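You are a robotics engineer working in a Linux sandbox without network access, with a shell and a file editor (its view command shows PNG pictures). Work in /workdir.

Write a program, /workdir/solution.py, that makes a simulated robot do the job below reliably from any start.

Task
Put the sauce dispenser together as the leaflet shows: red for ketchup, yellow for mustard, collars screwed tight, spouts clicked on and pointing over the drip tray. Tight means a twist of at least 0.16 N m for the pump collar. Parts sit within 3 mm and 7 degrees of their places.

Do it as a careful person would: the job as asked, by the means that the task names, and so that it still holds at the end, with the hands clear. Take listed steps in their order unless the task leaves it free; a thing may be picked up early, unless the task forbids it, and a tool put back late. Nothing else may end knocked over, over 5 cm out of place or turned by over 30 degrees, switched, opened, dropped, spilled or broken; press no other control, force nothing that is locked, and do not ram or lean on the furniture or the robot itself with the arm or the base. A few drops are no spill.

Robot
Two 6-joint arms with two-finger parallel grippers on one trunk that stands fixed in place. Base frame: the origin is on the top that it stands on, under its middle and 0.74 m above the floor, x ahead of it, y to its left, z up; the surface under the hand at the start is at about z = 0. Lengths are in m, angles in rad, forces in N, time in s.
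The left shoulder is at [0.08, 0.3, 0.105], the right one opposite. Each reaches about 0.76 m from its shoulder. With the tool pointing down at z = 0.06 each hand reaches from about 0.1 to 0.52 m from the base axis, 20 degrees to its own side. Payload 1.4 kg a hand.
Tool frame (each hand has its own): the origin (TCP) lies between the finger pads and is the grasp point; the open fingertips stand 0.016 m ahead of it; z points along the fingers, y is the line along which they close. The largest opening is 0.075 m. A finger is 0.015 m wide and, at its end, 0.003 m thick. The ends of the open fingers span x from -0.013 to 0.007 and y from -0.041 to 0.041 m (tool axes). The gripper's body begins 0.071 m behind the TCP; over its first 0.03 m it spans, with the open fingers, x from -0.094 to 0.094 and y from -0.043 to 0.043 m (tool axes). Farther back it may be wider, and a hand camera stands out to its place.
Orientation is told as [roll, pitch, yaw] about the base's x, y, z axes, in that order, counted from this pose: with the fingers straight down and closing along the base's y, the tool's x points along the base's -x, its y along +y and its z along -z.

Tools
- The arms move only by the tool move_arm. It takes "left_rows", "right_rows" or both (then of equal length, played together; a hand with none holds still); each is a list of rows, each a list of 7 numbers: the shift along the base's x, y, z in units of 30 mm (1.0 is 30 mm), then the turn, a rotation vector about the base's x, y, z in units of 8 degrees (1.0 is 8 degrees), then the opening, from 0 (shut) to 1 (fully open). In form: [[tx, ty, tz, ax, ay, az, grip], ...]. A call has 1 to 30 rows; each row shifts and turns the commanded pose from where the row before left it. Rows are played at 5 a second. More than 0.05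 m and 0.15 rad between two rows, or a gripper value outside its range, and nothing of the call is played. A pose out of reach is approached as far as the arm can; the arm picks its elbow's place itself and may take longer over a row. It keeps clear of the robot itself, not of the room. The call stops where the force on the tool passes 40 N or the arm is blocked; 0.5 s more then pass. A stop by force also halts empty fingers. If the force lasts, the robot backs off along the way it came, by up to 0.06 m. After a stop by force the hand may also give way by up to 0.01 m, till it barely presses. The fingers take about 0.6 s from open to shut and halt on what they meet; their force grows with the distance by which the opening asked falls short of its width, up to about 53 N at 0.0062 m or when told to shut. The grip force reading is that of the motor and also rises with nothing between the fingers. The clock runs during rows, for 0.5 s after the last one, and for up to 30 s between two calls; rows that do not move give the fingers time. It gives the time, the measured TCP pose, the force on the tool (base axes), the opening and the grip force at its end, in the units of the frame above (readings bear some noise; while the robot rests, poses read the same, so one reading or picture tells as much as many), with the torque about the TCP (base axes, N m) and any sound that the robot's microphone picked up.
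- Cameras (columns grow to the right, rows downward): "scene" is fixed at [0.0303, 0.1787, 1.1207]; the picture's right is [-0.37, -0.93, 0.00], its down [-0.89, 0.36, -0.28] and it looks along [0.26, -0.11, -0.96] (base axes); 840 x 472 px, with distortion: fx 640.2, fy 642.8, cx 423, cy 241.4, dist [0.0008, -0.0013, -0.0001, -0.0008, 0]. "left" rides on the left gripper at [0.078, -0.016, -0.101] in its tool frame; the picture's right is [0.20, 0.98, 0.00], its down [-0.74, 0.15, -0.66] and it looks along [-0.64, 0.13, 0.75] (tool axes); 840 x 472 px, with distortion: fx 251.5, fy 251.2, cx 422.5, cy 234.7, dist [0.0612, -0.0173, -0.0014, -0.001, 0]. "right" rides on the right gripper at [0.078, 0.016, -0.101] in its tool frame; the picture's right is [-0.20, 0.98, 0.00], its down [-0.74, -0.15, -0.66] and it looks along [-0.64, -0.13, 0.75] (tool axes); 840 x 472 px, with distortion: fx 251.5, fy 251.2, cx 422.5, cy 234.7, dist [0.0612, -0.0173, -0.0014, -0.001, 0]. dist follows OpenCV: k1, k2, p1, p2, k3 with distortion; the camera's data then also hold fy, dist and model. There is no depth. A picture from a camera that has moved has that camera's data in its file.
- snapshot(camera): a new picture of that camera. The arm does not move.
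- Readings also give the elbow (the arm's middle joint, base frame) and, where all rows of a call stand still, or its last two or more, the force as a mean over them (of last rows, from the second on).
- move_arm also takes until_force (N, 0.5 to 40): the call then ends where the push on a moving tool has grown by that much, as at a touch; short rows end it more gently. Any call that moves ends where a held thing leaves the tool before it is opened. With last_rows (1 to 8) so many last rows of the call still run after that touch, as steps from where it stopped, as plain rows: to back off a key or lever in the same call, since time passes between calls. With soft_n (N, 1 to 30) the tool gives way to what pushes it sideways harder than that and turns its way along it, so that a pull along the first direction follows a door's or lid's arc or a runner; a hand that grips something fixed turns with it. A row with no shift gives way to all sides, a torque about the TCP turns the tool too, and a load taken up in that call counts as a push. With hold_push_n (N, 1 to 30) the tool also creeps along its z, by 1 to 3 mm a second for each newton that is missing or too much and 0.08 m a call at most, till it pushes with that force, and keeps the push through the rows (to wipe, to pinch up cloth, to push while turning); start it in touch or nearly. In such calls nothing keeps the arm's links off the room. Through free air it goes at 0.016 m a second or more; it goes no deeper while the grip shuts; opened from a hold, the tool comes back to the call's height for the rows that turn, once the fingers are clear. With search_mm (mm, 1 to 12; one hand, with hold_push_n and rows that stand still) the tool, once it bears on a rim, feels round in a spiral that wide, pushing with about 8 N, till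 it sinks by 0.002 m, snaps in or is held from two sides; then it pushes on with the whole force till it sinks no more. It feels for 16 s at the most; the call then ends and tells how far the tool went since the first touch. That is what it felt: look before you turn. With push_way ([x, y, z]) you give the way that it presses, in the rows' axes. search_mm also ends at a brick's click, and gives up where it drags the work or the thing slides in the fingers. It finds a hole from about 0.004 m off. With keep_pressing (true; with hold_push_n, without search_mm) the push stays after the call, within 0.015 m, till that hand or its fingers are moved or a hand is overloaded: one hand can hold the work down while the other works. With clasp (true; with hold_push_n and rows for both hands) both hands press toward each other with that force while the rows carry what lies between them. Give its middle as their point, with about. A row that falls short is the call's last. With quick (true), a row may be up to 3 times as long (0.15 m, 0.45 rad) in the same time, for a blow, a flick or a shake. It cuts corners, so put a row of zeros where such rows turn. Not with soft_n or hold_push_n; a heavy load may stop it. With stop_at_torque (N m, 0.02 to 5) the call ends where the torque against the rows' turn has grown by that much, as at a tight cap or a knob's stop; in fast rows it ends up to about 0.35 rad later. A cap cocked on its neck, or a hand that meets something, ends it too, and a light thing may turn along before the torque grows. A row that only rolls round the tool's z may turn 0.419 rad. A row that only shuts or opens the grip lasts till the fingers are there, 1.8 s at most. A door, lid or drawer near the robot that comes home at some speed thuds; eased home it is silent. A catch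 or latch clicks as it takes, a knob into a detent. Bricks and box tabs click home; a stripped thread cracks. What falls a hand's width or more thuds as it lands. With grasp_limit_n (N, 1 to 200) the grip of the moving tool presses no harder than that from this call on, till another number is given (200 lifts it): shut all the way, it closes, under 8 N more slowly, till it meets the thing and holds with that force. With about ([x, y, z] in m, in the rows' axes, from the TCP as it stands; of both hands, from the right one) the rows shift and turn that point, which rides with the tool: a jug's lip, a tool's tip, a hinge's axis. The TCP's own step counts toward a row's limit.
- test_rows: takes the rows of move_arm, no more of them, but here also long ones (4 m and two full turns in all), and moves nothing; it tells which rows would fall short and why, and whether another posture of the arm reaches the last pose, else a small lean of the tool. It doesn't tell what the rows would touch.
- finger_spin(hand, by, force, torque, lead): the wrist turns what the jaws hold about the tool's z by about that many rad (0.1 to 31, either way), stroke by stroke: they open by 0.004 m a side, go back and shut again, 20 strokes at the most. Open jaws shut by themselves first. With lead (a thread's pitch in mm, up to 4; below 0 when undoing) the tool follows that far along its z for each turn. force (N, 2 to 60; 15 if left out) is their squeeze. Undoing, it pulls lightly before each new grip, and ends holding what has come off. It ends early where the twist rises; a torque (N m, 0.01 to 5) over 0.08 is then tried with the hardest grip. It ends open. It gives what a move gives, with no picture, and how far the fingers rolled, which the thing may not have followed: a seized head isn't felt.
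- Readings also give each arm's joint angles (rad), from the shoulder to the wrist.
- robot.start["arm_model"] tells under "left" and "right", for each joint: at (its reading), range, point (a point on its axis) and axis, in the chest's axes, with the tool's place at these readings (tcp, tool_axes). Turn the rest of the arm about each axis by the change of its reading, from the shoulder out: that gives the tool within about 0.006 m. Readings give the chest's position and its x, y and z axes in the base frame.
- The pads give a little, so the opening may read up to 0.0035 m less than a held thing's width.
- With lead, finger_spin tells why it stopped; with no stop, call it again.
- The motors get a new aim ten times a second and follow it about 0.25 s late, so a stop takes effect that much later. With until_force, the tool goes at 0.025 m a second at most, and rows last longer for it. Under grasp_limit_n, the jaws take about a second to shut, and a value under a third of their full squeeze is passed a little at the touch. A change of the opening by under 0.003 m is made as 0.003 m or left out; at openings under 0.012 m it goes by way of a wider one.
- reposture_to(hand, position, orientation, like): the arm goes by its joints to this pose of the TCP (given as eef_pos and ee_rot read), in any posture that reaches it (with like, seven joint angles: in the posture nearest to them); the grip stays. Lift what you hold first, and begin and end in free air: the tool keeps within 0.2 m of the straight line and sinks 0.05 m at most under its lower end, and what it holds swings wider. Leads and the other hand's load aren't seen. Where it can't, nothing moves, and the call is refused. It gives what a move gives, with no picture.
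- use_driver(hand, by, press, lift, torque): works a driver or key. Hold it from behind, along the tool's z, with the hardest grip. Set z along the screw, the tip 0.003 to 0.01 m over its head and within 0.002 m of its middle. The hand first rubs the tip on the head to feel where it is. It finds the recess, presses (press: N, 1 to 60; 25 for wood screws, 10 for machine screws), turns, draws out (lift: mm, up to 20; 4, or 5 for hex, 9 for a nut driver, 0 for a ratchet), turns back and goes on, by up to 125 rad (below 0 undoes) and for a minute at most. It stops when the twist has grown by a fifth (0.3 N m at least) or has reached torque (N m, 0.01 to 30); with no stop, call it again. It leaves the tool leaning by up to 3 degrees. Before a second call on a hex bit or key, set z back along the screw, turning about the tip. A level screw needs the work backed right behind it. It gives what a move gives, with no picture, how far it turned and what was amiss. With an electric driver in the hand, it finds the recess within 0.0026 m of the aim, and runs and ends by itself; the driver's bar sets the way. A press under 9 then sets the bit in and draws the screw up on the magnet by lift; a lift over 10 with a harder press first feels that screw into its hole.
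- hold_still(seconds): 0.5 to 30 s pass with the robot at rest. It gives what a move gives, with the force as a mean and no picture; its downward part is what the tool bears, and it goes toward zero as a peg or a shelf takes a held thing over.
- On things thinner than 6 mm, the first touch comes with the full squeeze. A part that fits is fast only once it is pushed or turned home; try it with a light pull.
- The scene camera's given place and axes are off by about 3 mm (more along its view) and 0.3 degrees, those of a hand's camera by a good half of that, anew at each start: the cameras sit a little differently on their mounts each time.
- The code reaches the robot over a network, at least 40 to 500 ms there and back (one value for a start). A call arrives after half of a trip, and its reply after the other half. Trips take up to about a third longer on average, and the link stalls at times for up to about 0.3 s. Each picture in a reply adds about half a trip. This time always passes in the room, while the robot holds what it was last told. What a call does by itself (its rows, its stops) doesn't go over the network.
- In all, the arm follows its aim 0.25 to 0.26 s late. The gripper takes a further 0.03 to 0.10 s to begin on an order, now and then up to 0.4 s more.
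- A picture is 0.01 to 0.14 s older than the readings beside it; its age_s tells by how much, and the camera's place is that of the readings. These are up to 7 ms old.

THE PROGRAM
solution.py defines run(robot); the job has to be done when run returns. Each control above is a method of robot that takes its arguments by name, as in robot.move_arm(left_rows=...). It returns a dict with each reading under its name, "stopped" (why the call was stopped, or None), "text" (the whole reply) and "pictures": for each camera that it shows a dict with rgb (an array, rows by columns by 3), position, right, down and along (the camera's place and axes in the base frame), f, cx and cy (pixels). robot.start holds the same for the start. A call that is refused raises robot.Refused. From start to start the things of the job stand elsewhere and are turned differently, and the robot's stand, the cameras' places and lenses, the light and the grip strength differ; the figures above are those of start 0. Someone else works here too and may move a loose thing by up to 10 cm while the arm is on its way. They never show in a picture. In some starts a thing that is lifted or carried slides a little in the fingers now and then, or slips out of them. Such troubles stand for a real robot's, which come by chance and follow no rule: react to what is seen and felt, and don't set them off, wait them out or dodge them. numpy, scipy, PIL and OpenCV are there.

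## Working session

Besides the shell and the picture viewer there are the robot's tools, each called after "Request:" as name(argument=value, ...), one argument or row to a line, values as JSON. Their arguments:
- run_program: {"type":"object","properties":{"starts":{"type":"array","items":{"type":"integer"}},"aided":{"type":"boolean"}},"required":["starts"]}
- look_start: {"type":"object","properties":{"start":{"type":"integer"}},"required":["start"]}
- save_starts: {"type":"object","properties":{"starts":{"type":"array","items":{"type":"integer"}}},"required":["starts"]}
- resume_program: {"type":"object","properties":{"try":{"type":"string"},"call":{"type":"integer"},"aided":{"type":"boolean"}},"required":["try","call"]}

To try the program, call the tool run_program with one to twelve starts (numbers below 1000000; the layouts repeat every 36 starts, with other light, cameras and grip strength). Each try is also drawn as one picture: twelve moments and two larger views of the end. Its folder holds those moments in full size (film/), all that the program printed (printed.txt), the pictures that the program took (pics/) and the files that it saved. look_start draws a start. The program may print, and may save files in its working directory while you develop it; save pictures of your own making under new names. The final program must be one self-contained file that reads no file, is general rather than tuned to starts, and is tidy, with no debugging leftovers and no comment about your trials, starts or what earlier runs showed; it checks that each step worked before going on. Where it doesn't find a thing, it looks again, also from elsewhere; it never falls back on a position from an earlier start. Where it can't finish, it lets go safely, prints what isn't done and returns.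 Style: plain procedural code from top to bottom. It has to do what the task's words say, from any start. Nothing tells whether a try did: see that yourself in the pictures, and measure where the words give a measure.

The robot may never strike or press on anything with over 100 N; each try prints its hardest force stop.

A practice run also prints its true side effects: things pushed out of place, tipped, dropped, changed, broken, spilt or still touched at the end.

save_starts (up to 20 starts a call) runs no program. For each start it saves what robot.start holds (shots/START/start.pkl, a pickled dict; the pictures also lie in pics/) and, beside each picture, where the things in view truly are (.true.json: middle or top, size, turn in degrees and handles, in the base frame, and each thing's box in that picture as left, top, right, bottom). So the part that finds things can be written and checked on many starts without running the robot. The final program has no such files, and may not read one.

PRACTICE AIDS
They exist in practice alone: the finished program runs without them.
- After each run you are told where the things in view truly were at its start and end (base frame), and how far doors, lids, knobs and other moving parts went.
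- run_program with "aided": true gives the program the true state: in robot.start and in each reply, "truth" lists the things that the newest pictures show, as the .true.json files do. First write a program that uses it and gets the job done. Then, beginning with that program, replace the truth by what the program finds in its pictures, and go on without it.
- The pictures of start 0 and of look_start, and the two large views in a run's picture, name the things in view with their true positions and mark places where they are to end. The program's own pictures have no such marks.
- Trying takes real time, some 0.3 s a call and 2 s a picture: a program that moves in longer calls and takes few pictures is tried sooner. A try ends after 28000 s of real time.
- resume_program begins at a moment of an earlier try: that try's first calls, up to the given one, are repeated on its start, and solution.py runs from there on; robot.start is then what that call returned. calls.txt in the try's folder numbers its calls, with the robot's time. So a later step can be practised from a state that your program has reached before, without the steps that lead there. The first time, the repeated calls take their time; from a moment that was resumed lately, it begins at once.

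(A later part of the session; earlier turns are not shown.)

```bash
cd /workdir && cat src/f_plan.py src/g_find.py src/h_calib.py
```

```text
# ---------------------------------------------------------------- keeping clear

CELL, MAP_CORNER, MAP_SIZE = 0.01, np.array([0, -0.9, 0.005]), (100, 180, 36)
VOXELS = np.stack(np.indices(MAP_SIZE), -1) * CELL + MAP_CORNER
SURFACE_BALLS = {kind: np.insert(outline(kind, np.array([1, 0.3, 0.5]))[0][::5], 3, 2 * MM, axis=1) for kind in SHAPES}


def gap_to_things(centres, radii, skip=None):
    """For each ball, the gap to the nearest thing on the table; gaps over 6 cm aren't told apart."""
    radii = np.broadcast_to(radii, centres.shape[:-1])
    cells = np.clip(np.round((centres - MAP_CORNER) / CELL).astype(int), 0, np.subtract(MAP_SIZE, 1))
    gap = S.room[tuple(np.moveaxis(cells, -1, 0))] + norm(centres - MAP_CORNER - cells * CELL, axis=-1) - CELL - radii
    for thing in S.things:
        near = norm(centres - middle_of(thing), axis=-1) < RADIUS[thing.kind] + radii + 0.06
        if thing is not skip and thing.state != "held" and near.any():
            gap[near] = np.minimum(gap[near], distance_to(thing.kind, apply(inv(thing.T), centres[near])) - radii[near])
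    return np.minimum(gap, 0.06)


def gap_between(centres, radii, others, other_radii):
    squares = (centres ** 2).sum(-1)[..., None] - 2 * centres @ np.swapaxes(others, -1, -2) + (others ** 2).sum(-1)[..., None, :]
    return (np.sqrt(np.maximum(squares, 0)) - radii[:, None] - other_radii).min((-1, -2))


def clearance(hand, q, opening, skip=None, other_arm=False, at_work=False):
    """For each row of joint readings, the least gap between the arm (with what it holds) and all else.

    at_work, what it holds is left out, and the nearness of the table counts for less.
    """
    on_tool, held = hand_balls(hand, opening), S.held[hand]
    on_tool[2 * len(FINGER_BALLS):, 3] += 5 * MM
    if held and not at_work:
        on_tool = np.vstack([on_tool, np.c_[apply(held.in_hand, SURFACE_BALLS[held.kind][:, :3]), SURFACE_BALLS[held.kind][:, 3]]])
    centres, radii = arm_balls(hand, q, on_tool)
    gap = gap_between(centres[:, ARM_BALL_COUNT:], radii[ARM_BALL_COUNT:], centres[:, :6], radii[:6])
    centres, radii = centres[:, 2:], radii[2:]
    gap = np.minimum(gap, gap_between(centres, radii, TRUNK_BALLS[:, :3], TRUNK_BALLS[:, 3] + 8 * MM))
    if other_arm:
        other = OTHER[hand]
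        gap = np.minimum(gap, gap_between(centres, radii + 15 * MM, *arm_balls(other, S.q[other], hand_balls(other, FULL_OPENING))))
    over_table = (centres[..., 2] - radii + 2 * MM) * (4 if at_work else 1)
    return np.minimum(gap, np.minimum(over_table, gap_to_things(centres, radii, skip)).min(1))


def leg(a, b):
    return np.linspace(a, b, int(abs((b - a) * [1.5, 1.5, 1, 0.7, 0.6, 0.4]).max() / 0.04) + 2)


def find_path(hand, goal):
    """Joint readings that lead to the goal through free air, or None."""
    start = S.q[hand]
    ends = np.array([start, goal])
    places, gaps = tool_at(hand, ends)[:, :3, 3], clearance(hand, ends, S.opening[hand], other_arm=True)
    lifts = np.array([[0, 0, 0, 0], [0, -0.15, 0, 0], [0, -0.2, 0.15, 0], [0, -0.35, 0, 0], [0, -0.45, 0.35, 0], [0, -0.6, 0, 0],
                      [0, 0, -0.3, 0], [0, -0.2, -0.4, 0], [0, -0.8, 0.4, 0], [0, -1, 0.3, 0], [0, -1.3, 0.6, 0]])
    outs, ins = (np.clip(np.vstack([q + np.pad(lifts, ((0, 0), (0, 2))), np.r_[q[0], TUCKED[1:]]]), np.minimum(JOINT_LOW + 0.05, q),
                         np.maximum(JOINT_HIGH - 0.05, q)) for q in ends)
    pairs = sorted(((a, b) for a in outs for b in ins), key=lambda p: norm(p[0] - start) + norm(p[1] - p[0]) + norm(goal - p[1]))
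    for margin in (30 * MM, 15 * MM, 6 * MM):
        checked = {}

        def free(a, b):
            key = a.tobytes() + b.tobytes()
            if key not in checked:
                path = leg(a, b)
                away = norm(tool_at(hand, path)[:, None, :3, 3] - places, axis=2)
                needed = np.minimum(margin, (gaps - 3 * MM + away * margin / 0.12).min(1))
                checked[key] = (clearance(hand, path, S.opening[hand], other_arm=True) >= needed).all()
            return checked[key]

        for a, b in pairs:
            if free(start, a) and free(b, goal) and free(a, b):
                return [a, b, goal]
    return None


def travel(hand, goal):
    """Takes the arm to the given joint readings, round what is in the way."""
    resync(hand)
    corners_of_path = find_path(hand, goal) if joint_room(goal) > -0.03 else None
    if corners_of_path is None:
        return False
    path, before = [], S.q[hand]
    for q in corners_of_path:
        if norm(q - before) > 1e-6:
            path += [before + (q - before) * share for share in (0.06, 0.94, 1)]
            before = q
    return not path or follow(hand, path)


TUCKED = np.array([0, -0.75, 1.75, 1.2, 0, 0])


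def park(hand, swings=(0.9, 0.5, 1.3, 0, -0.4)):
    """Folds the arm up, out of the other one's and the scene camera's way."""
    for swing in swings:
        goal = TUCKED + [swing * SIDE[hand], 0, 0, 0, 0, 0]
        if abs(S.q[hand] - goal).max() < 0.1:
            return True
        if clearance(hand, goal[None], S.opening[hand], other_arm=True)[0] > 30 * MM and travel(hand, goal):
            return True
    return False


# ---------------------------------------------------------------- finding things

WANTED = [("dispenser", None), ("tray", None), ("plunger", "red"), ("plunger", "yellow"), ("spout", "red"), ("spout", "yellow"),
          ("rest", None)] + [(kind, None) for kind in ("collar", "barrel", "spring", "ball") for _ in range(2)]
TONES = {"dispenser": "plain", "tray": "dark", "collar": "dark", "barrel": "light", "rest": "light", "spring": "plain", "ball": "plain"}
HEADINGS = {"dispenser": np.arange(0, 360, 30), "spout": np.arange(0, 360, 8), "tray": np.arange(0, 180, 12), "rest": np.arange(0, 180, 20)}
GRID_STEP = 4 * MM
SEARCH_GRID = np.stack(np.meshgrid(np.arange(-0.16, 0.92, GRID_STEP), np.arange(-0.85, 0.85, GRID_STEP), [0], indexing="ij"), -1)[:, :, 0]
IN_REACH = np.minimum(*[norm(SEARCH_GRID - base_of(hand), axis=2) for hand in SIDE]) < 0.85
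WORK_AREA = SEARCH_GRID[70:190:4, 90:340:4].reshape(-1, 3)


def ramp(values, low, high):
    return np.clip((values - low) / (high - low), 0, 1)


def tones(view):
    """For each tone, how much each pixel has it, as against the blue of the table."""
    if view.tones is None:
        red, green, blue = np.moveaxis(np.log(view.image + 6), -1, 0)
        measures = np.array([red - blue, red - green, green - blue, (red + green + blue) / 3])
        pixels = project(view, WORK_AREA)
        pixels = pixels[~at_pixels(view.robot, pixels, True) & ~in_the_way(view, WORK_AREA, None)]
        samples = np.array([at_pixels(m, pixels) for m in measures]) if len(pixels) > 30 else measures[:, ~view.robot]
        table = np.median(samples[:, samples[0] <= np.median(samples[0])], axis=1)
        warmth, redness, yellowness, brightness = measures - table[:, None, None]
        red, yellow = ramp(redness, 0.5, 0.8), ramp(yellowness, 0.55, 0.95)
        grey = 1 - np.maximum(red, yellow)
        dark = grey * ramp(-brightness, 0.2, 0.6) * ramp(warmth, 0.05, 0.2)
        other = np.maximum(ramp(warmth, 0.08, 0.28), ramp(-brightness, 0.6, 1.0))
        view.tones = {"red": red * (1 - yellow), "yellow": yellow, "other": other, "plain": grey * other, "dark": dark,
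                      "light": grey * other * ramp(brightness, -0.5, 0.1)}
    return view.tones


def silhouettes(view, kind, T):
    """The pixels of the corners of each convex piece of a part."""
    if kind == "ball":
        centre = apply(T, MIDDLE[kind])
        return [project(view, centre + mirrored_horizon(view.T[:3, 3] - centre) * MIDDLE[kind][2])]
    hulls = [points[depth_in(view, points) > 4 * MM] for points in (apply(T, hull) for hull in HULLS[kind])]
    return [project(view, points) for points in hulls if len(points)]


def mask_known(views, but=None):
    """Marks as free the pixels that show neither the robot nor a known thing."""
    for view in views:
        mask = view.robot.astype(np.uint8)
        for thing in S.things:
            if thing is not but and depth_in(view, middle_of(thing)) > 15 * MM - RADIUS[thing.kind]:
                for pixels in silhouettes(view, thing.kind, thing.T):
                    paint(mask, pixels)
        view.free = cv2.dilate(mask, np.ones((3, 3))) == 0


def likeness(view, thing, T):
    """How well the thing's silhouette at T, in its tone, stands out from the table; and how much of it is in sight."""
    if depth_in(view, apply(T, POINTS[thing.kind])).min() < 15 * MM:
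        return 0.0, 0.0
    pieces = silhouettes(view, thing.kind, T)
    pixels = np.vstack(pieces)
    rim = int(np.clip(4 * MM * view.f[0] / norm(T[:3, 3] - view.T[:3, 3]), 2, 6))
    low, high = pixels.min(0).astype(int) - rim - 2, pixels.max(0).astype(int) + rim + 3
    (x0, y0), (x1, y1) = np.maximum(low, 0), np.minimum(high, view.free.shape[::-1])
    if min(x1 - x0, y1 - y0) < 3 or (high - low).max() > 1200:
        return 0.0, 0.0
    mask = np.zeros((high - low)[::-1], np.uint8)
    for piece in pieces:
        paint(mask, piece - low)
    window, inner = np.s_[y0:y1, x0:x1], np.s_[y0 - low[1]:y1 - low[1], x0 - low[0]:x1 - low[0]]
    inside = (mask[inner] > 0) & view.free[window]
    around = (cv2.dilate(mask, np.ones((2 * rim + 1,) * 2)) > mask)[inner] & view.free[window]
    if min(inside.sum(), around.sum()) < 12:
        return 0.0, 0.0
    tone, other = tones(view)[thing.colour or TONES[thing.kind]][window], tones(view)["other"][window]
    return tone[inside].mean() - (0.6 * tone[around] + 0.4 * other[around]).mean(), inside.sum() / mask.sum()


def evidence(views, thing, T):
    """The likeness over all pictures, and how much of the thing they show in all."""
    scores, shares = np.array([likeness(view, thing, T) for view in views]).T
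    return scores @ shares / (shares.sum() + 0.25), shares.sum()


def climb(views, thing, T):
    """Shifts and turns the pose on the table till the silhouette fits best."""
    best = evidence(views, thing, T)[0]
    for size in np.array([16, 8, 4, 2, 1]) * MM:
        for _ in range(8 if size < RADIUS[thing.kind] / 2 else 0):
            steps = np.array([-size, size])
            trials = [*T @ shift(x=steps), *T @ shift(y=steps)]
            if thing.kind in HEADINGS:
                trials += [*T @ turn("z", steps / RADIUS[thing.kind])]
            merits = [evidence(views, thing, trial)[0] for trial in trials]
            if max(merits) <= best:
                break
            best, T = max(merits), trials[np.argmax(merits)]
    return T


def blobs(views, thing):
    """Places on the table where patches of the thing's tone and about its size show."""
    height = 0.09 if thing.kind == "dispenser" else MIDDLE[thing.kind][2]
    sums = 0
    for view in views:
        layers = np.dstack([tones(view)[thing.colour or TONES[thing.kind]], tones(view)["other"], np.ones_like(view.free)])
        pixels = project(view, SEARCH_GRID + [0, 0, height]).astype(np.float32)
        sums = sums + cv2.remap(layers * view.free[..., None], pixels, None, cv2.INTER_LINEAR)
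    tone, other = np.moveaxis(sums[..., :2] / np.maximum(sums[..., 2:], 1), -1, 0)
    width = np.ptp(POINTS[thing.kind][:, :2], axis=0).min() / GRID_STEP
    too_wide = cv2.morphologyEx(np.where(sums[..., 2] < 0.9, 1, other), cv2.MORPH_OPEN, np.ones((int(0.75 * width) * 2 + 5,) * 2))
    size = 0.3 * width
    response = cv2.GaussianBlur(tone * (1 - too_wide), (0, 0), size) - 0.7 * cv2.GaussianBlur(other, (0, 0), 2.5 * size)
    peaks = (response == cv2.dilate(response, np.ones((2 * int(size) + 3,) * 2))) & (response > 0.08) & IN_REACH
    places = SEARCH_GRID[peaks][np.argsort(-response[peaks])]
    return [p for p in places if all(kind != thing.kind or norm(p - ghost) > 0.025 for kind, ghost in S.ghosts)][:10]


def fit_standing(view, thing, lift=0.01):
    """Fits a thing that stands on the table to the picture's edges. Gives the share confirmed."""
    doubt = [5, 5, lift, 0.01, 0.01, 5 if thing.kind in HEADINGS else 0.01]
    motion, match = refine(view, [thing], shift(*thing.T[:3, 3]), doubt, reaches=(5, 3, 2, 2) if view.camera == "scene" else (8, 5, 3, 2, 2))
    thing.T = motion @ thing.T
    return match


def sightings(views, thing):
    """Poses at which the pictures may show the thing standing on the table, each with its merit."""
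    starts = []
    for place in blobs(views, thing):
        poses = shift(*place) @ turn("z", HEADINGS.get(thing.kind, np.zeros(1)) * DEG)
        merits = np.array([evidence(views, thing, T)[0] for T in poses])
        peaks = (merits >= np.roll(merits, 1)) & (merits >= np.roll(merits, -1)) | (thing is S.dispenser)
        starts += [(merit, T) for merit, T in zip(merits[peaks], poses[peaks]) if merit > 0.1]
    for _, start in sorted(starts, key=lambda start: -start[0])[:18 if thing is S.dispenser else 5]:
        thing.T, match = climb(views, thing, start), 0.6
        if thing.kind not in SHINY:
            match = fit_standing(max(views, key=lambda view: detail(view, thing)), thing)
        score = evidence(views, thing, thing.T)[0]
        D.cands.append((thing.kind, thing.colour, score, match, thing.T))  #DEV
        if score > 0.27 and match > 0.4:
            yield score + match, thing.T


def detail(view, thing):
    """How well a picture shows the thing: the share in sight, weighed by its size there."""
    return likeness(view, thing, thing.T)[1] ** 2 * view.f[0] / norm(view.T[:3, 3] - thing.T[:3, 3])


def lose(thing):
    S.things = [other for other in S.things if other is not thing]
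    S.missing.append(thing)
    thing.state = "loose"


def loose(kind=None):
    return [thing for thing in S.things if thing.state == "loose" and kind in (None, thing.kind)]


def update_map(views):
    """Forgets loose things that the pictures contradict, and looks in them for all that is missing."""
    for thing in loose():
        mask_known(views, thing)
        score, seen = evidence(views, thing, thing.T)
        if seen > 0.6 and score < 0.1 and thing.T[2, 3] < 3 * MM:
            log("  lost", thing.kind, thing.colour, round(score, 2), round(seen, 2), thing.T[:2, 3])  #DEV
            lose(thing)
    wanted, S.missing = sorted(S.missing, key=lambda thing: WANTED.index((thing.kind, thing.colour))), []
    for thing in wanted:
        mask_known(views)
        found = list(sightings(views, thing))
        if found:
            thing.T = max(found, key=lambda sighting: sighting[0])[1]
            clear_room(thing)
            D.found(thing, found)  #DEV
        (S.things if found else S.missing).append(thing)
    for thing in S.things:
        if thing.state == "fitted":
            thing.T = S.dispenser.T @ thing.seat


def map_room(views):
    """Maps what else stands on the table: all that no picture sees the table through."""
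    hidden, seen = VOXELS[..., 0] > 0.08, np.zeros(MAP_SIZE, bool)
    mask_known(views)
    for view in views:
        table = cv2.erode((tones(view)["other"] < 0.4).astype(np.uint8), np.ones((3, 3)))
        shows = at_pixels(view.free * (1 + table), project(view, VOXELS[hidden]))
        seen[hidden] |= shows == 1
        hidden[hidden] = shows < 2
    set_room(ndimage.binary_opening(np.logical_and.accumulate(hidden & seen, axis=2), np.ones((3, 3, 3))))


def set_room(filled):
    S.room = ndimage.distance_transform_edt(~filled) * CELL if filled.any() else np.ones(MAP_SIZE)


def clear_room(thing):
    """Takes a thing that has now been found off the map of unknown things."""
    filled = S.room == 0
    own = distance_to(thing.kind, apply(inv(thing.T), VOXELS[filled])) < 25 * MM
    if own.any():
        filled[filled] = ~own
        set_room(ndimage.binary_opening(filled, np.ones((3, 3, 3))))


# ---------------------------------------------------------------- calibrating the arms

def landmarks():
    return [t for t in S.things if t.state == "loose" and t.kind not in ("spring", "ball")]


def tool_error(hand, q, calibration):
    return true_links(hand, q, calibration)[-1][:3, 3] - links(hand, q)[-1][:3, 3]


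def guess_wrist(hand, views):
    """Tries the wrist's joint offsets on a grid, for those that lay the map best over the pictures' edges."""
    scorers = [(view, *edge_scorer(view, landmarks())) for view in views]

    def calibration_for(offsets):
        calibration = np.r_[0, 0, 0, offsets, np.zeros(9)]
        calibration[6:9] = -tool_error(hand, S.home[hand], calibration)
        return calibration

    def merit(calibration):
        total = 0
        for view, points, rate in scorers:
            view.T = camera_at(hand, view.q, calibration)
            total += rate(project(view, points))
        return total

    best = np.zeros(3)
    for steps in (np.arange(-7.5, 7.6, 1.5), np.arange(-1, 1.1, 0.5)):
        grid = best + np.array(np.meshgrid(steps, steps, steps)).reshape(3, -1).T * DEG
        best = max(grid, key=lambda offsets: merit(calibration_for(offsets)))
    return calibration_for(best)


def adjust_all(views, reaches):
    """Fits the arms, the scene camera and the things' places to all pictures together.

    Gives for each picture the share of the expected edges that it confirms.
    """
    things = landmarks()
    first = {"left": 0, "right": 15, "scene": 30, "things": 36, "views": 36 + 3 * len(things)}
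    doubt = np.r_[ARM_DOUBT, ARM_DOUBT, [4 * MM] * 3, [0.3 * DEG] * 3, [10 * MM, 10 * MM, 5 * DEG] * len(things),
                  ([0.5 * MM] * 3 + [0.15 * DEG] * 3) * len(views)]
    belief = np.diag(doubt ** -2.0)
    for hand in SIDE:  # at the start, the tool is about where it is read
        J = np.zeros((3, len(doubt)))
        J[:, first[hand]:first[hand] + 15] = np.array([tool_error(hand, S.home[hand], e) - tool_error(hand, S.home[hand], 0 * e)
                                                       for e in np.eye(15) * 1e-5]).T / 1e-5
        belief += J.T @ J / (4 * MM) ** 2
    x = np.zeros(len(doubt))
    x[:36] = np.r_[S.calibration["left"], S.calibration["right"], S.scene_error]
    before = [thing.T for thing in things]

    def camera(k, x):
        view, at = views[k], first[views[k].camera]
        if view.camera == "scene":
            return nudged(view.given, x[at:at + 6])
        return nudged(camera_at(view.camera, view.q, x[at:at + 15]), x[first["views"] + 6 * k:][:6])

    for reach in reaches:
        blocks, matches = [], []
        for k, view in enumerate(views):
            view.T = camera(k, x)
            columns = np.r_[first[view.camera] + np.arange(6 if view.camera == "scene" else 15), first["views"] + 6 * k + np.arange(6)]
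            moves = np.array([difference(camera(k, x + 1e-5 * (np.arange(len(x)) == c)), view.T) for c in columns]).T / 1e-5
            within = min(reach, 3) if view.camera == "scene" else reach
            found = [(n, edge_terms(view, thing, thing.T[:3, 3], within)) for n, thing in enumerate(things)]
            found = [(n, terms) for n, terms in found if terms]
            for n, terms in found:
                lever = things[n].T[:3, 3] - view.T[:3, 3]
                J = -terms.J @ np.vstack([moves[:3] + np.cross(moves[3:].T, lever).T, moves[3:]])
                blocks.append((terms, within, np.c_[J, terms.J[:, [0, 1, 5]]], np.r_[columns, first["things"] + 3 * n + np.arange(3)]))
            matches.append(confirmed([terms for _, terms in found]))
        step = np.zeros(len(x))
        for _ in range(4):
            H, g = belief.copy(), -belief @ x
            for terms, within, J, columns in blocks:
                weighted = J.T * robust(terms, terms.offsets - J @ step[columns], within) * 0.3
                H[np.ix_(columns, columns)] += weighted @ J
                g[columns] += weighted @ terms.offsets
            step = np.linalg.solve(H, g)
        x += step
        for n, thing in enumerate(things):
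            dx, dy, spin = x[first["things"] + 3 * n:][:3]
            thing.T = nudged(before[n], np.array([dx, dy, 0, 0, 0, spin]))
    S.calibration, S.scene_error = {"left": x[:15], "right": x[15:30]}, x[30:36]
    return matches


def lookouts(hand, target):
    """Joint readings from which the hand's camera sees the target from above, in varied postures."""
    toward = target[:2] - base_of(hand)[:2]
    near = np.clip(norm(toward) - 0.16, 0.14, 0.4)
    for swing, out, height, tilt, roll in ((0, 0, 0.25, 20, 0), (0.45, 0.08, 0.22, 25, -55), (-0.45, 0.08, 0.22, 25, 55),
                                           (0.15, 0.12, 0.22, 30, -10), (-0.3, -0.05, 0.2, 10, 10), (0.5, 0, 0.2, 15, 0),
                                           (0, -0.08, 0.3, 30, 30), (0.2, -0.1, 0.26, 20, -30)):
        swung = shift(*base_of(hand)) @ turn("z", np.arctan2(toward[1], toward[0]) + swing * SIDE[hand])
        T = swung @ shift(max(near + out, 0.14), 0, height) @ turn("y", -(tilt + np.arange(0, 25, 5)) * DEG) @ DOWN @ turn("z", -roll * SIDE[hand] * DEG)
        q = joints_for(hand, T)
        q = q[joint_room(q) > 0.08]
        if len(q) and clearance(hand, q[:1], FULL_OPENING)[0] > 35 * MM:
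            yield q[0]


def calibrate(scene_views):
    views = list(scene_views)
    for hand in SIDE:
        own = []
        for q in lookouts(hand, middle_of(S.dispenser)):
            if len(own) < 5 and travel(hand, q):
                own.append(look(hand))
        park(hand)
        S.calibration[hand] = guess_wrist(hand, own)
        views += own
    matches = adjust_all(views, (10, 7, 5, 3, 2, 2))
    log("calibration", np.round(matches, 2), {h: (np.round(c[:6] / DEG, 2), np.round(c[6:12] / MM, 1)) for h, c in S.calibration.items()})  #DEV
    return views
```

```bash
cd /workdir && cat src/i_grasp.py src/k_job.py
```

```text
# ---------------------------------------------------------------- choosing grasps

TILTS = np.array([-15, 0, 12, 24, 35, 45, 55, 65, 75]) * DEG
SPINS = turn("z", np.arange(24) * 15 * DEG)
BACK_OFF, LIFT = 45 * MM, 35 * MM


def grips(places, tilts=TILTS, pad=(1, 0, 8)):
    """Tool poses with the pad on each place (a frame on the part, closing along its y), at each tilt."""
    tools = turn("y", -tilts) @ DOWN @ shift(*np.multiply(pad, -MM))
    return (np.reshape(places, (-1, 1, 4, 4)) @ tools).reshape(-1, 4, 4)


def part(width, holds, alike, seat, entry, release, capture, force=200):
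    """How a part is handled.

    holds: tool poses in its frame. alike: the turns that leave it as it is.
    seat, entry, release: the height of its foot when it is home, where it meets its place, and where it is let go.
    capture: how far off it may be and still go in.
    """
    return SimpleNamespace(width=width * MM, holds=holds, alike=alike, seat=seat * MM, entry=entry * MM,
                           release=release * MM, capture=capture * MM, force=force)


TRAY_HOLDS = grips([shift(0, -23 * MM, 19 * MM) @ spin @ shift(x * MM) for spin in SPINS[::12] for x in (-30, -45, -75)]
                   + [shift(93 * MM, 0, 19 * MM) @ spin for spin in SPINS[6::12]])
SPOUT_HOLDS = grips(shift(z=14 * MM) @ turn("z", np.add.outer([90, 270], [0, -20, 20, -40, 40]) * DEG))
SPOUT_HOLDS = SPOUT_HOLDS[distance_to("spout", apply(SPOUT_HOLDS, hand_balls("left", 36 * MM)[:, :3])).min(1) > 1.5 * MM]
BALL_TURNS = (SPINS[:, None] @ shift(z=9.5 * MM) @ turn("y", -TILTS) @ shift(z=-9.5 * MM)).reshape(-1, 4, 4)
PARTS = {
    "tray": part(2, TRAY_HOLDS, SPINS[::12], 4, 10, 5, 2),
    "barrel": part(36, grips(shift(z=91 * MM)), SPINS, 29, 104, 31, 2.4),
    "ball": part(19, grips(shift(z=9.5 * MM), TILTS[1:2], (2, 0, 11)), BALL_TURNS, 33.5, 124, 128, 4, force=25),
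    "spring": part(26, grips(shift(z=32 * MM)), SPINS, 55, 126, 108, 1.1),
    "plunger": part(13, grips(shift(z=68 * MM)), SPINS, 95, 126, 97, 2.4),
    "collar": part(47.4, grips(shift(z=34 * MM)), SPINS, 92, 139, 104, 2.2),
    "spout": part(34, SPOUT_HOLDS, SPINS[:1], 163, 175, 164, 1.5),
}
ROD_TOP = PARTS["spout"].entry


def approach_height(kind):
    """Where a part's foot comes to before it goes down to its place; a collar has to clear the rod."""
    return (ROD_TOP if kind == "collar" else PARTS[kind].entry) + 16 * MM


def open_for(kind):
    return min(PARTS[kind].width + (20 if kind == "tray" else 30) * MM, FULL_OPENING)


def strain(hand, tools, opening, skip):
    """How awkward each tool pose is; infinite where the hand can't go."""
    q = joints_for(hand, tools)
    room, cost = joint_room(q), np.full(len(tools), np.inf)
    can = room > 0.035
    if can.any():
        gap = clearance(hand, q[can], opening, skip, at_work=True)
        reach = norm(tools[can, :2, 3] - base_of(hand)[:2], axis=1)
        awkward = 0.03 / room[can] + 0.006 / (np.maximum(gap, 0) + 0.003) + 0.3 * q[can, 4] ** 2 + 0.05 * q[can, 5] ** 2 + reach ** 2
        cost[can] = np.where(gap > 0, awkward, np.inf)
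    return cost


def ways_to_hold(hand, thing, T, rise, holds):
    """For each hold of the thing at pose T: the cost of its best version, and that tool pose.

    The hand must also be able to back off, and to lift the thing by rise.
    """
    how = PARTS[thing.kind]
    tools = (T @ how.alike[:, None] @ holds).reshape(-1, 4, 4)
    cost = 0.5 * np.arccos(-tools[:, 2, 2].clip(-1, 1)) ** 2
    for failed in S.failed:
        cost += 0.5 * (failed.hand == hand) * (np.minimum(*[norm(tools - T, axis=(1, 2)) for T in (failed.take, failed.put)]) < 0.45)
    for poses, opening in ((tools, open_for(thing.kind)), (shift(z=rise) @ tools, how.width), (tools @ shift(z=-BACK_OFF), open_for(thing.kind))):
        left = np.isfinite(cost)
        cost[left] += strain(hand, poses[left], opening, thing) / 2
    cost = cost.reshape(len(how.alike), -1)
    best = cost.argmin(0), np.arange(cost.shape[1])
    off_centre = norm(holds[:, :2, 3], axis=1) ** 2 * 100 * (thing.kind == "tray")
    return cost[best] + off_centre, tools.reshape(*cost.shape, 4, 4)[best]


def options(thing, T, rise=LIFT):
    return {hand: ways_to_hold(hand, thing, T, rise, PARTS[thing.kind].holds) for hand in SIDE}


def cheapest(thing, take, put, goal):
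    """The best plan for one hand to take the thing and put it at the goal, from the options for each."""
    hand = min(SIDE, key=lambda hand: (take[hand][0] + put[hand][0]).min())
    costs = take[hand][0] + put[hand][0]
    k = costs.argmin()
    return SimpleNamespace(thing=thing, hand=hand, cost=costs[k], take=take[hand][1][k], put=put[hand][1][k], goal=goal)


def free_spots(thing):
    """Poses in which the thing can be set down well clear of all else, the handiest first."""
    places = np.array([[x, y, 0] for x in np.arange(0.16, 0.53, 0.04) for y in np.arange(-0.52, 0.53, 0.04)])
    gap = gap_to_things(places + [0, 0, 0.015], np.ptp(POINTS[thing.kind][:, :2], axis=0).min() / 2, thing)
    reach = np.array([norm(places - base_of(hand), axis=1) for hand in SIDE])
    merit = 4 * gap - np.maximum(reach.max(0), 0.36) - 3 * np.maximum(0.22 - reach.min(0), 0)
    chosen = []
    for place in places[np.argsort(-merit)][np.sort(-merit) < 1]:
        if len(chosen) < 14 and all(norm(place - other) > 0.07 for other in chosen):
            spins = SPINS[::3] if thing.kind == "spout" else SPINS[:12:3] if thing.kind == "tray" else SPINS[:1]
            poses = shift(*place) @ spins
            poses = poses[gap_to_things(apply(poses, SURFACE_BALLS[thing.kind][:, :3]), 0, thing).min(1) > 25 * MM]
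            chosen += [place] * bool(len(poses))
            yield from poses


def plan_detour(thing, take, put):
    """Where no hand can bring the thing straight to its place: the best move to a spot from which one can."""
    best, least = None, np.inf
    for spot in free_spots(thing):
        there = options(thing, spot)
        plan = cheapest(thing, take, there, spot)
        cost = plan.cost + min(cheapest(thing, there, put, None).cost, 20 + min(there[hand][0].min() for hand in SIDE))
        if cost < least:
            best, least = plan, cost
    return best


# ---------------------------------------------------------------- the job

STEPS = [("tray", "front")] + [(kind, place) for kind in ("barrel", "ball", "spring", "plunger") for place in ("red", "yellow")] \
    + [(kind, place) for place in ("red", "yellow") for kind in ("collar", "tighten")] + [("spout", "red"), ("spout", "yellow")]


def still_missing():
    return [thing for thing in S.missing if thing.kind != "rest"]


def scene_views():
    """Pictures of the scene camera with the arms parked in two ways, so that they hide nothing in both."""
    views = []
    for swing in (-0.15, 1.0):
        for hand in SIDE:
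            park(hand, (swing, swing + 0.3, swing - 0.3))
        views.append(look("scene"))
        mark("scene", views[-1])  #DEV
    return views


def look_around(views):
    """Looks all round both arms with the hand cameras till nothing is missing."""
    for swing in (0, -0.8, 0.8, -1.6, 1.6, -2.2):
        for hand in SIDE:
            if not still_missing():
                return
            S.slack[hand] = np.eye(4)
            poses = shift(*base_of(hand)) @ turn("z", swing * SIDE[hand]) @ shift(np.array([0.26, 0.2, 0.15]), 0, 0.25)
            q = joints_for(hand, poses @ turn("y", -20 * DEG) @ DOWN)
            q = q[joint_room(q) > 0.05]
            q = q[clearance(hand, q, FULL_OPENING) > 25 * MM]
            if len(q) and park(OTHER[hand]) and travel(hand, q[0]):
                views.append(look(hand))
                mark("around", views[-1])  #DEV
                update_map(views)


def survey():
    """Maps the table and calibrates the arms."""
    views = [view_of("scene", S.robot.start["pictures"]["scene"])]
    for hand in SIDE:
        travel(hand, np.r_[S.q[hand][0], TUCKED[1:]])
    views += scene_views()
    update_map(views)
    need(all(thing is not S.dispenser for thing in S.missing), "the dispenser is nowhere to be seen")
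    map_room(views)
    views = calibrate(views)
    update_map(views)
    look_around(views)
    map_room(views)
    for view in views:  #DEV
        mark("survey", view)  #DEV
    log("SURVEY", [(t.kind, terr(t)) for t in S.things if terr(t) is None or norm(terr(t)[:2]) > 6], "missing", [t.kind for t in S.missing])  #DEV


def parts_for(kind, place):
    return [thing for thing in loose(kind) if thing.colour in (None, place)]


def bring(kind, place):
    """Picks up a part for the place, by way of a spot on the table if need be. Gives the hand that has it."""
    for _ in range(4):
        update_map([look("scene")])
        if not parts_for(kind, place) or any(thing is S.dispenser for thing in S.missing):
            views = scene_views()
            update_map(views)
            look_around(views)
            S.ghosts = []
        need(parts_for(kind, place), f"the {kind} is nowhere to be seen")
        need(all(thing is not S.dispenser for thing in S.missing), "the dispenser is nowhere to be seen")
        S.slack = {hand: np.eye(4) for hand in SIDE}
        goal = S.dispenser.T @ PLACES[place] @ shift(z=PARTS[kind].release)
        ways = [(thing, options(thing, thing.T), options(thing, goal, approach_height(kind) - PARTS[kind].release)) for thing in parts_for(kind, place)]
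        plan = min((cheapest(thing, take, put, goal) for thing, take, put in ways), key=lambda plan: plan.cost)
        if plan.cost < 7:
            pick(plan)
            return plan.hand
        detours = [detour for detour in (plan_detour(*way) for way in ways) if detour]
        need(detours, f"no hand can reach the {kind}")
        plan = min(detours, key=lambda plan: plan.cost)
        pick(plan)
        set_down(plan.hand, plan.goal)
    raise Setback(f"no hand can bring the {kind} to its place")


def recover():
    """Leaves both hands empty and clear of things."""
    for hand in SIDE:
        thing = S.held[hand]
        if thing and holding(hand):
            try:
                put_aside(hand)
            except Setback as trouble:
                print("Setback:", trouble)
        if S.held[hand]:
            let_go(hand)
            if thing.T[2, 3] > 5 * MM:
                lose(thing)
        elif clearance(hand, S.q[hand][None], S.opening[hand])[0] < 15 * MM:
            set_grip(hand, max(S.opening[hand], S.grip[hand] * FULL_OPENING))
            back_off(hand)


def carry_out(kind, place):
    """Does one step. After a setback it is tried again, by preference with another hold."""
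    S.failed = []
    for _ in range(6):
        S.plan = None
        try:
            if kind == "tighten":
                screw_down(place)
            else:
                fit(bring(kind, place), place)
            log("DONE", kind, place)  #DEV
            return True
        except Setback as trouble:
            print("Setback:", trouble)
            log("SETBACK", trouble)  #DEV
            S.failed += [S.plan] if S.plan else []
            recover()
    return False


def run(robot):
    begin(robot)
    steps = list(STEPS)
    try:
        survey()
        checkpoint(steps)  #DEV
        while steps and carry_out(*steps[0]):
            steps.pop(0)
            checkpoint(steps)  #DEV
    except Setback as trouble:
        print("Setback:", trouble)
    for hand in SIDE:
        park(hand)
    print("Not done: " + ", ".join(f"{kind} ({place})" for kind, place in steps) if steps else "The dispenser is put together.")
```

```bash
cd /workdir && cat src/j_handle.py
```

```text
# ---------------------------------------------------------------- picking up and setting down

class Setback(Exception):
    """Something didn't go as planned; the step is taken up again."""


def need(condition, trouble):
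    if not condition:
        raise Setback(trouble)


def go_to(hand, tool):
    """Travels to a tool pose. What pictures told of the arm's error doesn't hold there."""
    S.slack[hand] = np.eye(4)
    take_readings(S.reply)
    need(travel(hand, joints_for(hand, tool)), "no free way for the arm")


def add_slack(view, correction):
    """Corrects where the picture's camera, and with it the hand, is believed to be."""
    hand = view.camera
    S.slack[hand], view.T = correction @ S.slack[hand], correction @ view.T
    if S.held[hand]:
        S.held[hand].T = correction @ S.held[hand].T


def see_loose(hand, thing):
    """Finds the thing in the hand's picture. Gives how far from its supposed place it is."""
    view, before = look(hand), thing.T
    if before[2, 3] > 3 * MM or leaning(before) > 1 * DEG:
        score = match = fit_near(view, thing, before, before, [3, 3, 3, 2, 2, 2 if thing.kind in HEADINGS else 0.01])
    else:
        mask_known([view], thing)
        thing.T = climb([view], thing, before)
        match = fit_standing(view, thing, 1.5)
        score = evidence([view], thing, thing.T)[0]
        add_slack(view, shift(z=-thing.T[2, 3]))
        thing.T = shift(z=-thing.T[2, 3]) @ thing.T
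    log("  loose", thing.kind, round(score, 2), round(match, 2), difference(thing.T, before)[:3] / MM, "err", terr(thing))  #DEV
    mark("loose", view)  #DEV
    if match < 0.3 or (score < 0.2 and match < 0.7):
        S.ghosts.append((thing.kind, before[:3, 3]))
        lose(thing)
        update_map([look("scene"), view])
        raise Setback(f"the {thing.kind} is no longer where it was")
    return norm(thing.T[:3, 3] - before[:3, 3])


def holding(hand):
    return S.opening[hand] > max(PARTS[S.held[hand].kind].width - 5 * MM, 0.8 * MM)


def measure_held(view):
    """Measures how the part sits in the fingers."""
    thing, tool = S.held[view.camera], tool_now(view.camera)
    match = fit_near(view, thing, thing.T, tool, [1.5, 0.7, 1.5, 0.5, 2, 0.5], 0.5)
    D.held = f"held {match:.2f} {difference(inv(tool) @ thing.T @ inv(thing.in_hand), np.eye(4)) / [MM, MM, MM, DEG, DEG, DEG]}"  #DEV
    thing.in_hand = inv(tool) @ thing.T
    mark("held", view)  #DEV
    need(match > 0.3, f"the {thing.kind} doesn't sit in the fingers as it should")


def check_held(view):
    """Measures the part anew if the picture shows that it has slid in the fingers."""
    thing = S.held[view.camera]
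    need(holding(view.camera), f"the {thing.kind} slipped out of the fingers")
    motion, match = refine(view, [thing], tool_now(view.camera), [0.15] * 6, reaches=(4, 2, 2))
    points = apply(thing.T, POINTS[thing.kind])
    slid = norm(apply(motion, points) - points, axis=1).mean()
    D.held = f"same {match:.2f} {slid / MM:.2f}"  #DEV
    if match < 0.45 or slid > 0.7 * MM:
        log("    slid?", D.held)  #DEV
        measure_held(view)


def pick(plan):
    """Takes the thing and lifts it. Its frame is then the one that it is to have at the plan's goal."""
    hand, thing, how = plan.hand, plan.thing, PARTS[plan.thing.kind]
    hold, S.plan = inv(thing.T) @ plan.take, plan
    log("PICK", thing.kind, hand, round(plan.cost, 2), "tilt", round(np.arccos(-plan.take[2, 2]) / DEG), round(np.arccos(-plan.put[2, 2]) / DEG), "at", thing.T[:2, 3], "to", plan.goal[:3, 3])  #DEV
    park(OTHER[hand])
    set_grip(hand, open_for(thing.kind))
    go_to(hand, plan.take @ shift(z=-BACK_OFF))
    need(see_loose(hand, thing) < 20 * MM, f"the {thing.kind} has been moved")
    settle(hand, thing.T @ hold @ shift(z=-BACK_OFF), 4 * MM)
    need(glide(hand, thing.T @ hold @ shift(z=-3 * MM)), f"the hand can't get to the {thing.kind}")
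    need(see_loose(hand, thing) < 10 * MM, f"the {thing.kind} has been moved")
    settle(hand, thing.T @ hold)
    log("  miss", difference(thing.T @ hold, tool_now(hand))[:3] / MM)  #DEV
    need(norm(difference(thing.T @ hold, tool_now(hand))[:3]) < 4 * MM, f"the hand can't get to the {thing.kind}")
    set_grip(hand, 0, how.force)
    in_hand = inv(tool_now(hand)) @ thing.T
    thing.in_hand = shift(y=-apply(in_hand, hold[:3, 3])[1]) @ in_hand
    thing.state, S.held[hand] = "held", thing
    need(holding(hand) and S.opening[hand] < how.width + 4 * MM, f"the fingers missed the {thing.kind}")
    glide(hand, shift(z=LIFT) @ tool_now(hand))
    need(holding(hand), f"the {thing.kind} slipped out of the fingers")
    if thing.kind != "ball":
        measure_held(look(hand))
    log("  lifted", round(S.opening[hand] / MM, 1), D.held, "err", terr(thing))  #DEV
    thing.in_hand = thing.in_hand @ hold @ inv(plan.put) @ plan.goal
    take_readings(S.reply)


def sink(hand, done, steps=10):
    """Lets the hand down by the shoulder alone, a little at a time. True once done(), False if it meets something."""
    resync(hand)
    command, lever, stalls = S.q[hand] + DROOP, -jacobian(hand, np.zeros(3))[2, 1], 0
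    for _ in range(steps):
        if done() or stalls == 2:
            break
        before = tool_now(hand)[2, 3]
        command[1] = S.q[hand][1] + DROOP[1] + FRICTION[1] + 0.011 + 0.008 * stalls
        moved = send(hand, [command] * 2) and before - tool_now(hand)[2, 3] > lever * (0.003 + 0.003 * stalls)
        stalls = 0 if moved else stalls + 1 if S.synced[hand] else 2
        D.sunk.append(round(float(tool_now(hand)[2, 3] / MM), 1))  #DEV
    reached = done()
    relax(hand)
    return reached


def back_off(hand):
    away = tool_now(hand) @ shift(z=-BACK_OFF)
    return glide(hand, away) or glide(hand, shift(z=BACK_OFF) @ tool_now(hand))


def let_go(hand):
    thing = S.held[hand]
    set_grip(hand, open_for(thing.kind))
    thing.state, S.held[hand] = "loose", None
    back_off(hand)


def set_down(hand, spot):
    thing = S.held[hand]
    go_to(hand, shift(z=LIFT) @ spot @ inv(thing.in_hand))
    need(holding(hand), f"the {thing.kind} slipped out of the fingers")
    over = shift(z=7 * MM) @ spot @ inv(thing.in_hand)
    glide(hand, over)
    settle(hand, over, 2 * MM)
    D.sunk = []  #DEV
    sink(hand, lambda: thing.T[2, 3] < -8 * MM)
    log("  set down", D.sunk, thing.T[:3, 3])  #DEV
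    let_go(hand)
    thing.T = shift(*thing.T[:2, 3]) @ turn("z", heading(thing.T))


def put_aside(hand):
    """Sets what the hand holds down on the table, as it is held."""
    thing = S.held[hand]
    glide(hand, shift(z=LIFT) @ tool_now(hand))
    ways = [(*ways_to_hold(hand, thing, spot, LIFT, inv(thing.in_hand)[None]), spot) for spot in free_spots(thing)]
    need(ways, f"no room to set the {thing.kind} down")
    cost, tool, spot = min(ways, key=lambda way: way[0][0])
    need(np.isfinite(cost[0]), f"no room to set the {thing.kind} down")
    thing.in_hand = inv(tool[0]) @ spot
    set_down(hand, spot)


# ---------------------------------------------------------------- fitting a part

def seat_of(kind, place):
    return PLACES[place] @ shift(z=PARTS[kind].seat)


def fitted(kind, place):
    return next((t for t in S.things if t.state == "fitted" and t.kind == kind and t.place == place), None)


def past_held(view):
    """The picture without the pixels at and near what its hand holds."""
    thing, mask = S.held[view.camera], view.robot.astype(np.uint8)
    for pixels in silhouettes(view, thing.kind, thing.T) if thing else []:
        paint(mask, pixels)
    return SimpleNamespace(**{**vars(view), "robot": cv2.dilate(mask, np.ones((5, 5))) > 0})


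def take_bearings(hand, place):
    """Looks, and corrects the hand's believed pose by the dispenser in the picture."""
    view = look(hand)
    frame = S.dispenser.T @ PLACES[place] @ shift(z=0.1 * (place != "front"))
    undo = inv(S.slack[hand])
    add_slack(view, undo)
    marks = [S.dispenser] + [t for t in S.things if t.state == "fitted" and t.kind in ("barrel", "collar")]
    motion, match = refit(past_held(view), marks, frame, [4, 4, 3, 0.5, 0.5, 0.7], difference(undo @ frame, frame))
    add_slack(view, inv(motion))
    D.bear = f"bear {match:.2f} {difference(motion @ frame, frame) / [MM, MM, MM, DEG, DEG, DEG]}"  #DEV
    if match < 0.45:
        mark("nobearing", view)  #DEV
        log(D.bear)  #DEV
        S.slack[hand] = np.eye(4)
        lose(S.dispenser)
        raise Setback("the dispenser is no longer where it was")
    return view


def find_mouth(view, kind, place):
    """The pose in which a part just meets its place: over the barrel's bore, or over the top of the rod."""
    mouth = S.dispenser.T @ PLACES[place] @ shift(z=PARTS[kind].entry)
    if kind in ("collar", "spout"):
        plunger, upright = fitted("plunger", place), S.dispenser.T @ seat_of("plunger", place)
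        fit_near(view, plunger, upright, upright, [0.6, 0.6, 0.3, 1.5, 1.5, 0.01], 0.4)
        mouth[:2, 3] = apply(plunger.T, POINTS["plunger"].max(0) * [0, 0, 1])[:2]
        log("  rod", (mouth[:2, 3] - upright[:2, 3]) / MM)  #DEV
    return mouth


def sinking_slope(hand):
    """The way that the held part's foot takes when the shoulder alone moves, for each unit of height."""
    arc = jacobian(hand, S.held[hand].in_hand[:3, 3])[:3, 1]
    return arc / arc[2]


def line_up(hand, place, goal):
    """Brings the held part to a little over the goal, from where the shoulder alone will take it there."""
    thing = S.held[hand]
    tilt, spin = {"tray": (0.06, 0.09), "spout": (0.015, 0.03)}.get(thing.kind, (0.015, 0.003))
    within = np.clip(0.35 * PARTS[thing.kind].capture, 0.45 * MM, 1 * MM)

    def state():
        slope, weights = sinking_slope(hand), np.diag([1, 1, 0.2, tilt, tilt, spin])
        weights[:2, 2] = -slope[:2]
        over = shift(*slope * 4.5 * MM) @ goal
        error = weights @ difference(over, thing.T)
        return over, weights, max(norm(error[:2]) / within, norm(error[2:]) / (0.9 * MM))

    trims = 0  #DEV
    for looks in range(8):
        view = take_bearings(hand, place)
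        if thing.kind not in SHINY:
            check_held(view)
        if state()[2] < 1 + 0.1 * looks:
            break
        for _ in range(4):
            over, weights, miss = state()
            if miss < 0.9:
                break
            trims += 1  #DEV
            if norm(over[:3, 3] - thing.T[:3, 3]) > 8 * MM:
                glide(hand, over @ inv(thing.in_hand))
            else:
                trim(hand, over @ inv(thing.in_hand), thing.in_hand[:3, 3], weights)
    mark("hover", view)  #DEV
    log("  lined", looks, trims, round(state()[2], 1), D.bear, D.held, "rel", rel_err(thing))  #DEV
    need(holding(hand), f"the {thing.kind} slipped out of the fingers")
    need(state()[2] < 4, f"the {thing.kind} can't be lined up")


def enter(hand, place):
    """Feels the held part into its place. Each miss narrows down how wrong the pictures are, and so the next aim."""
    thing = S.held[hand]
    how, random = PARTS[thing.kind], np.random.default_rng(0)
    go_to(hand, S.dispenser.T @ PLACES[place] @ shift(z=approach_height(thing.kind)) @ inv(thing.in_hand))
    view = take_bearings(hand, place)
    mouth = find_mouth(view, thing.kind, place)
    ray = (mouth[:3, 3] - view.T[:3, 3]) / norm(mouth[:3, 3] - view.T[:3, 3])
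    errors = (0.7 * random.standard_t(4, (1500, 3)) + 1.3 * random.standard_t(4, (1500, 1)) * ray) * MM
    odds, aim = np.ones(len(errors)), np.zeros(3)
    for _ in range(9):
        if thing.kind != "ball":
            check_held(view)
        mark("high", view)  #DEV
        log("  high", D.bear, D.held, "rel", rel_err(thing), "aim", aim / MM)  #DEV
        if thing.kind == "collar":
            settle(hand, shift(z=thing.T[2, 3] - mouth[2, 3]) @ mouth @ inv(thing.in_hand), 3 * MM)
        glide(hand, shift(*aim) @ mouth @ shift(z=9 * MM) @ inv(thing.in_hand))
        line_up(hand, place, shift(*aim) @ mouth)
        depth = {"tray": 2.2, "ball": -10}.get(thing.kind, 6.5) * MM
        D.sunk = []  #DEV
        above, slope = thing.T[:3, 3] - mouth[:3, 3], sinking_slope(hand)
        entered = sink(hand, lambda: thing.T[2, 3] < mouth[2, 3] + aim[2] - depth)
        met = above + slope * (thing.T[2, 3] - mouth[2, 3] - above[2])
        log("  sunk", entered, D.sunk, (thing.T[:3, 3] - mouth[:3, 3]) / MM, met / MM)  #DEV
        if entered:
            return aim * [1, 1, 0]
        true = met + errors
        odds *= (0.1 + ramp(norm(true[:, :2], axis=1) / how.capture, 0.6, 1.2)) / (1 + ((true[:, 2] + 0.7 * MM) / (1.5 * MM)) ** 2) ** 2
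        chances = (norm(errors[:300, None, :2] - errors[:, :2], axis=2) < how.capture) @ odds
        aim = -np.r_[errors[chances.argmax(), :2], odds @ errors[:, 2] / odds.sum()]
        glide(hand, shift(z=16 * MM) @ tool_now(hand))
        view = take_bearings(hand, place)
    raise Setback(f"the {thing.kind} won't go into its place")


def lower(hand, goal):
    """Lowers the held part to the goal in short steps. Gives how far above it the part is stopped."""
    thing = S.held[hand]
    for _ in range(12):
        height = thing.T[2, 3] - goal[2, 3]
        step = min(height, 12 * MM)
        if height < 1.5 * MM:
            break
        glide(hand, shift(z=height - step) @ goal @ inv(thing.in_hand), 5 * MM)
        if thing.T[2, 3] - goal[2, 3] > height - 0.3 * step:
            break
    log("  lowered", (thing.T[:3, 3] - goal[:3, 3]) / MM, S.reply[hand + "_force"])  #DEV
    return thing.T[2, 3] - goal[2, 3]


def push_command(hand, point, force):
    """The change of the joint commands that makes a point of the tool push down with the force."""
    return -force * jacobian(hand, point)[2] / STIFFNESS


def click_on(hand):
    """Presses the spout down, harder and harder, till it clicks."""
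    foot, snaps = S.held[hand].in_hand[:3, 3], S.snaps
    for force in (3, 6, 9, 12, 15, 18, 21, 25, 29):
        down = np.linalg.solve(jacobian(hand, foot), [0, 0, -3 * MM, 0, 0, 0])
        resync(hand)
        send(hand, [S.q[hand] + DROOP + push_command(hand, foot, force) + down + (abs(down) > 0.002) * np.sign(down) * FRICTION] * 2)
        log("  press", force, S.reply[hand + "_force"], round(S.held[hand].T[2, 3] / MM, 1))  #DEV
        if S.snaps > snaps:
            break
    relax(hand)
    need(S.snaps > snaps, "the spout doesn't click on")


def check_seated(hand, thing, place):
    """Looks whether the part that was let go is in its place."""
    view = take_bearings(hand, place)
    seat = S.dispenser.T @ seat_of(thing.kind, place)
    if thing.kind in SHINY:
        barrel = fitted("barrel", place)
        match = refine(view, [barrel], barrel.T, [0.5] * 6, reaches=(2, 2))[1]
        log("  mouth", round(match, 2), D.bear)  #DEV
        mark("seated", view)  #DEV
        need(match > 0.4, f"the {thing.kind} didn't drop into the barrel")
        return
    start = shift(z=10 * MM) @ seat if thing.kind == "collar" else seat
    thing.T = start
    match = fit_near(view, thing, start, start, [1.5, 1.5, 3, 2, 2, 2 if thing.kind in HEADINGS else 0.01])
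    off = difference(thing.T, seat)
    log("  seated", round(match, 2), off / [MM, MM, MM, DEG, DEG, DEG], D.bear, brief(truth_of(thing)))  #DEV
    mark("seated", view)  #DEV
    rise = (apply(thing.T, POINTS[thing.kind]) - apply(seat, POINTS[thing.kind]))[:, 2].max()
    need(match > 0.4 and norm(off[:2]) < 4 * MM and rise < (20 if thing.kind == "collar" else 4) * MM, f"the {thing.kind} isn't in its place")


def fit(hand, place):
    thing = S.held[hand]
    how = PARTS[thing.kind]
    aim = enter(hand, place)
    short = lower(hand, shift(*aim) @ S.dispenser.T @ PLACES[place] @ shift(z=how.release))
    need(short < 8 * MM, f"the {thing.kind} jams")
    if thing.kind == "spout":
        click_on(hand)
    let_go(hand)
    if thing.kind in SHINY:
        thing.T = S.dispenser.T @ seat_of(thing.kind, place)
    check_seated(hand, thing, place)
    if thing.kind != "collar":
        thing.T = S.dispenser.T @ seat_of(thing.kind, place)
    thing.state, thing.place, thing.seat = "fitted", place, inv(S.dispenser.T) @ thing.T


# ---------------------------------------------------------------- screwing a collar down

SCREW_OPENING, PITCH = 68 * MM, 3 * MM


def plan_strokes(collar, place):
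    """The hand, the hold and the angles about the neck that give a long stroke."""
    angles, best = np.arange(-360, 360, 5) * DEG, None
    low, high = (S.dispenser.T @ seat_of("collar", place) @ shift(z=z) @ turn("z", angles[:72]) for z in (0, 11 * MM))
    for hand in SIDE:
        for hold in PARTS["collar"].holds:
            cost = np.max([strain(hand, tools, SCREW_OPENING, collar) for tools in (low @ hold, high @ hold)], axis=0)
            cost = np.tile(cost, 2)
            for count in (25, 21, 17, 13, 9, 6):
                worst = np.lib.stride_tricks.sliding_window_view(cost, count).max(1)
                total = worst.min() + 25 / count + 0.5 * np.arccos(-hold[2, 2]) ** 2
                if np.isfinite(total) and (best is None or total < best.cost):
                    best = SimpleNamespace(cost=total, hand=hand, hold=hold, angles=angles[worst.argmin():][:count])
    need(best, "no hand can turn the collar")
    return best


def screw_down(place):
    """Turns the collar clockwise in strokes. The light grip is a clutch: it slips once the collar is tight."""
    collar = fitted("collar", place)
    plan = plan_strokes(collar, place)
    hand, angles = plan.hand, plan.angles
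    log("SCREW", hand, round(np.arccos(-plan.hold[2, 2]) / DEG), angles[[0, -1]] / DEG, round(plan.cost, 2))  #DEV
    seat = S.dispenser.T @ seat_of("collar", place)

    def tools(angles):
        return shift(z=collar.T[2, 3] - seat[2, 3]) @ seat @ turn("z", angles) @ plan.hold

    def measure():
        view = take_bearings(hand, place)
        upright = shift(z=collar.T[2, 3] - seat[2, 3]) @ seat
        match = fit_near(view, collar, upright, upright, [0.5, 0.5, 2.5, 1, 1, 0.01])
        collar.seat = inv(S.dispenser.T) @ collar.T
        mark("screw", view)  #DEV
        D.held = f"{match:.2f} {brief(truth_of(collar))}"  #DEV
        need(match > 0.35, "the collar can't be seen on its neck")
        return collar.T[2, 3] - seat[2, 3]

    park(OTHER[hand])
    set_grip(hand, SCREW_OPENING)
    middle = angles[len(angles) // 2]
    go_to(hand, tools(middle) @ shift(z=-BACK_OFF))
    measure()
    need(glide(hand, tools(middle)), "the hand can't get to the collar")
    back, twists, force, slips = angles[len(angles) // 2:], [], 10, 0
    for _ in range(int(2200 * DEG / np.ptp(angles))):
        follow(hand, joints_for(hand, tools(back[1::2])))
        settle(hand, tools(angles[-1]), 3 * MM)
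        height = measure()
        settle(hand, tools(angles[-1]), 1.5 * MM)
        set_grip(hand, 0, force)
        need(abs(S.opening[hand] - PARTS["collar"].width) < 5 * MM, "the fingers missed the collar")
        send(hand, leading(hand, joints_for(hand, tools(angles[-2::-1]))) + push_command(hand, np.zeros(3), 3))
        twists.append(S.reply[hand + "_torque"][2])
        log("  stroke", round(height / MM, 1), force, round(S.reply[hand + "_grasp_force"], 1), S.reply[hand + "_torque"], S.reply[hand + "_force"], D.held, D.bear[:9])  #DEV
        relax(hand)
        set_grip(hand, SCREW_OPENING)
        back = angles
        if height < 1.5 * MM:
            slips += twists[-1] - np.median(twists) > 0.18
            if slips == 2:
                break
    height = measure()
    follow(hand, joints_for(hand, tools(angles[1:len(angles) // 2])))
    back_off(hand)
    need(slips == 2 and height < 2 * MM, "the collar isn't tight")
```

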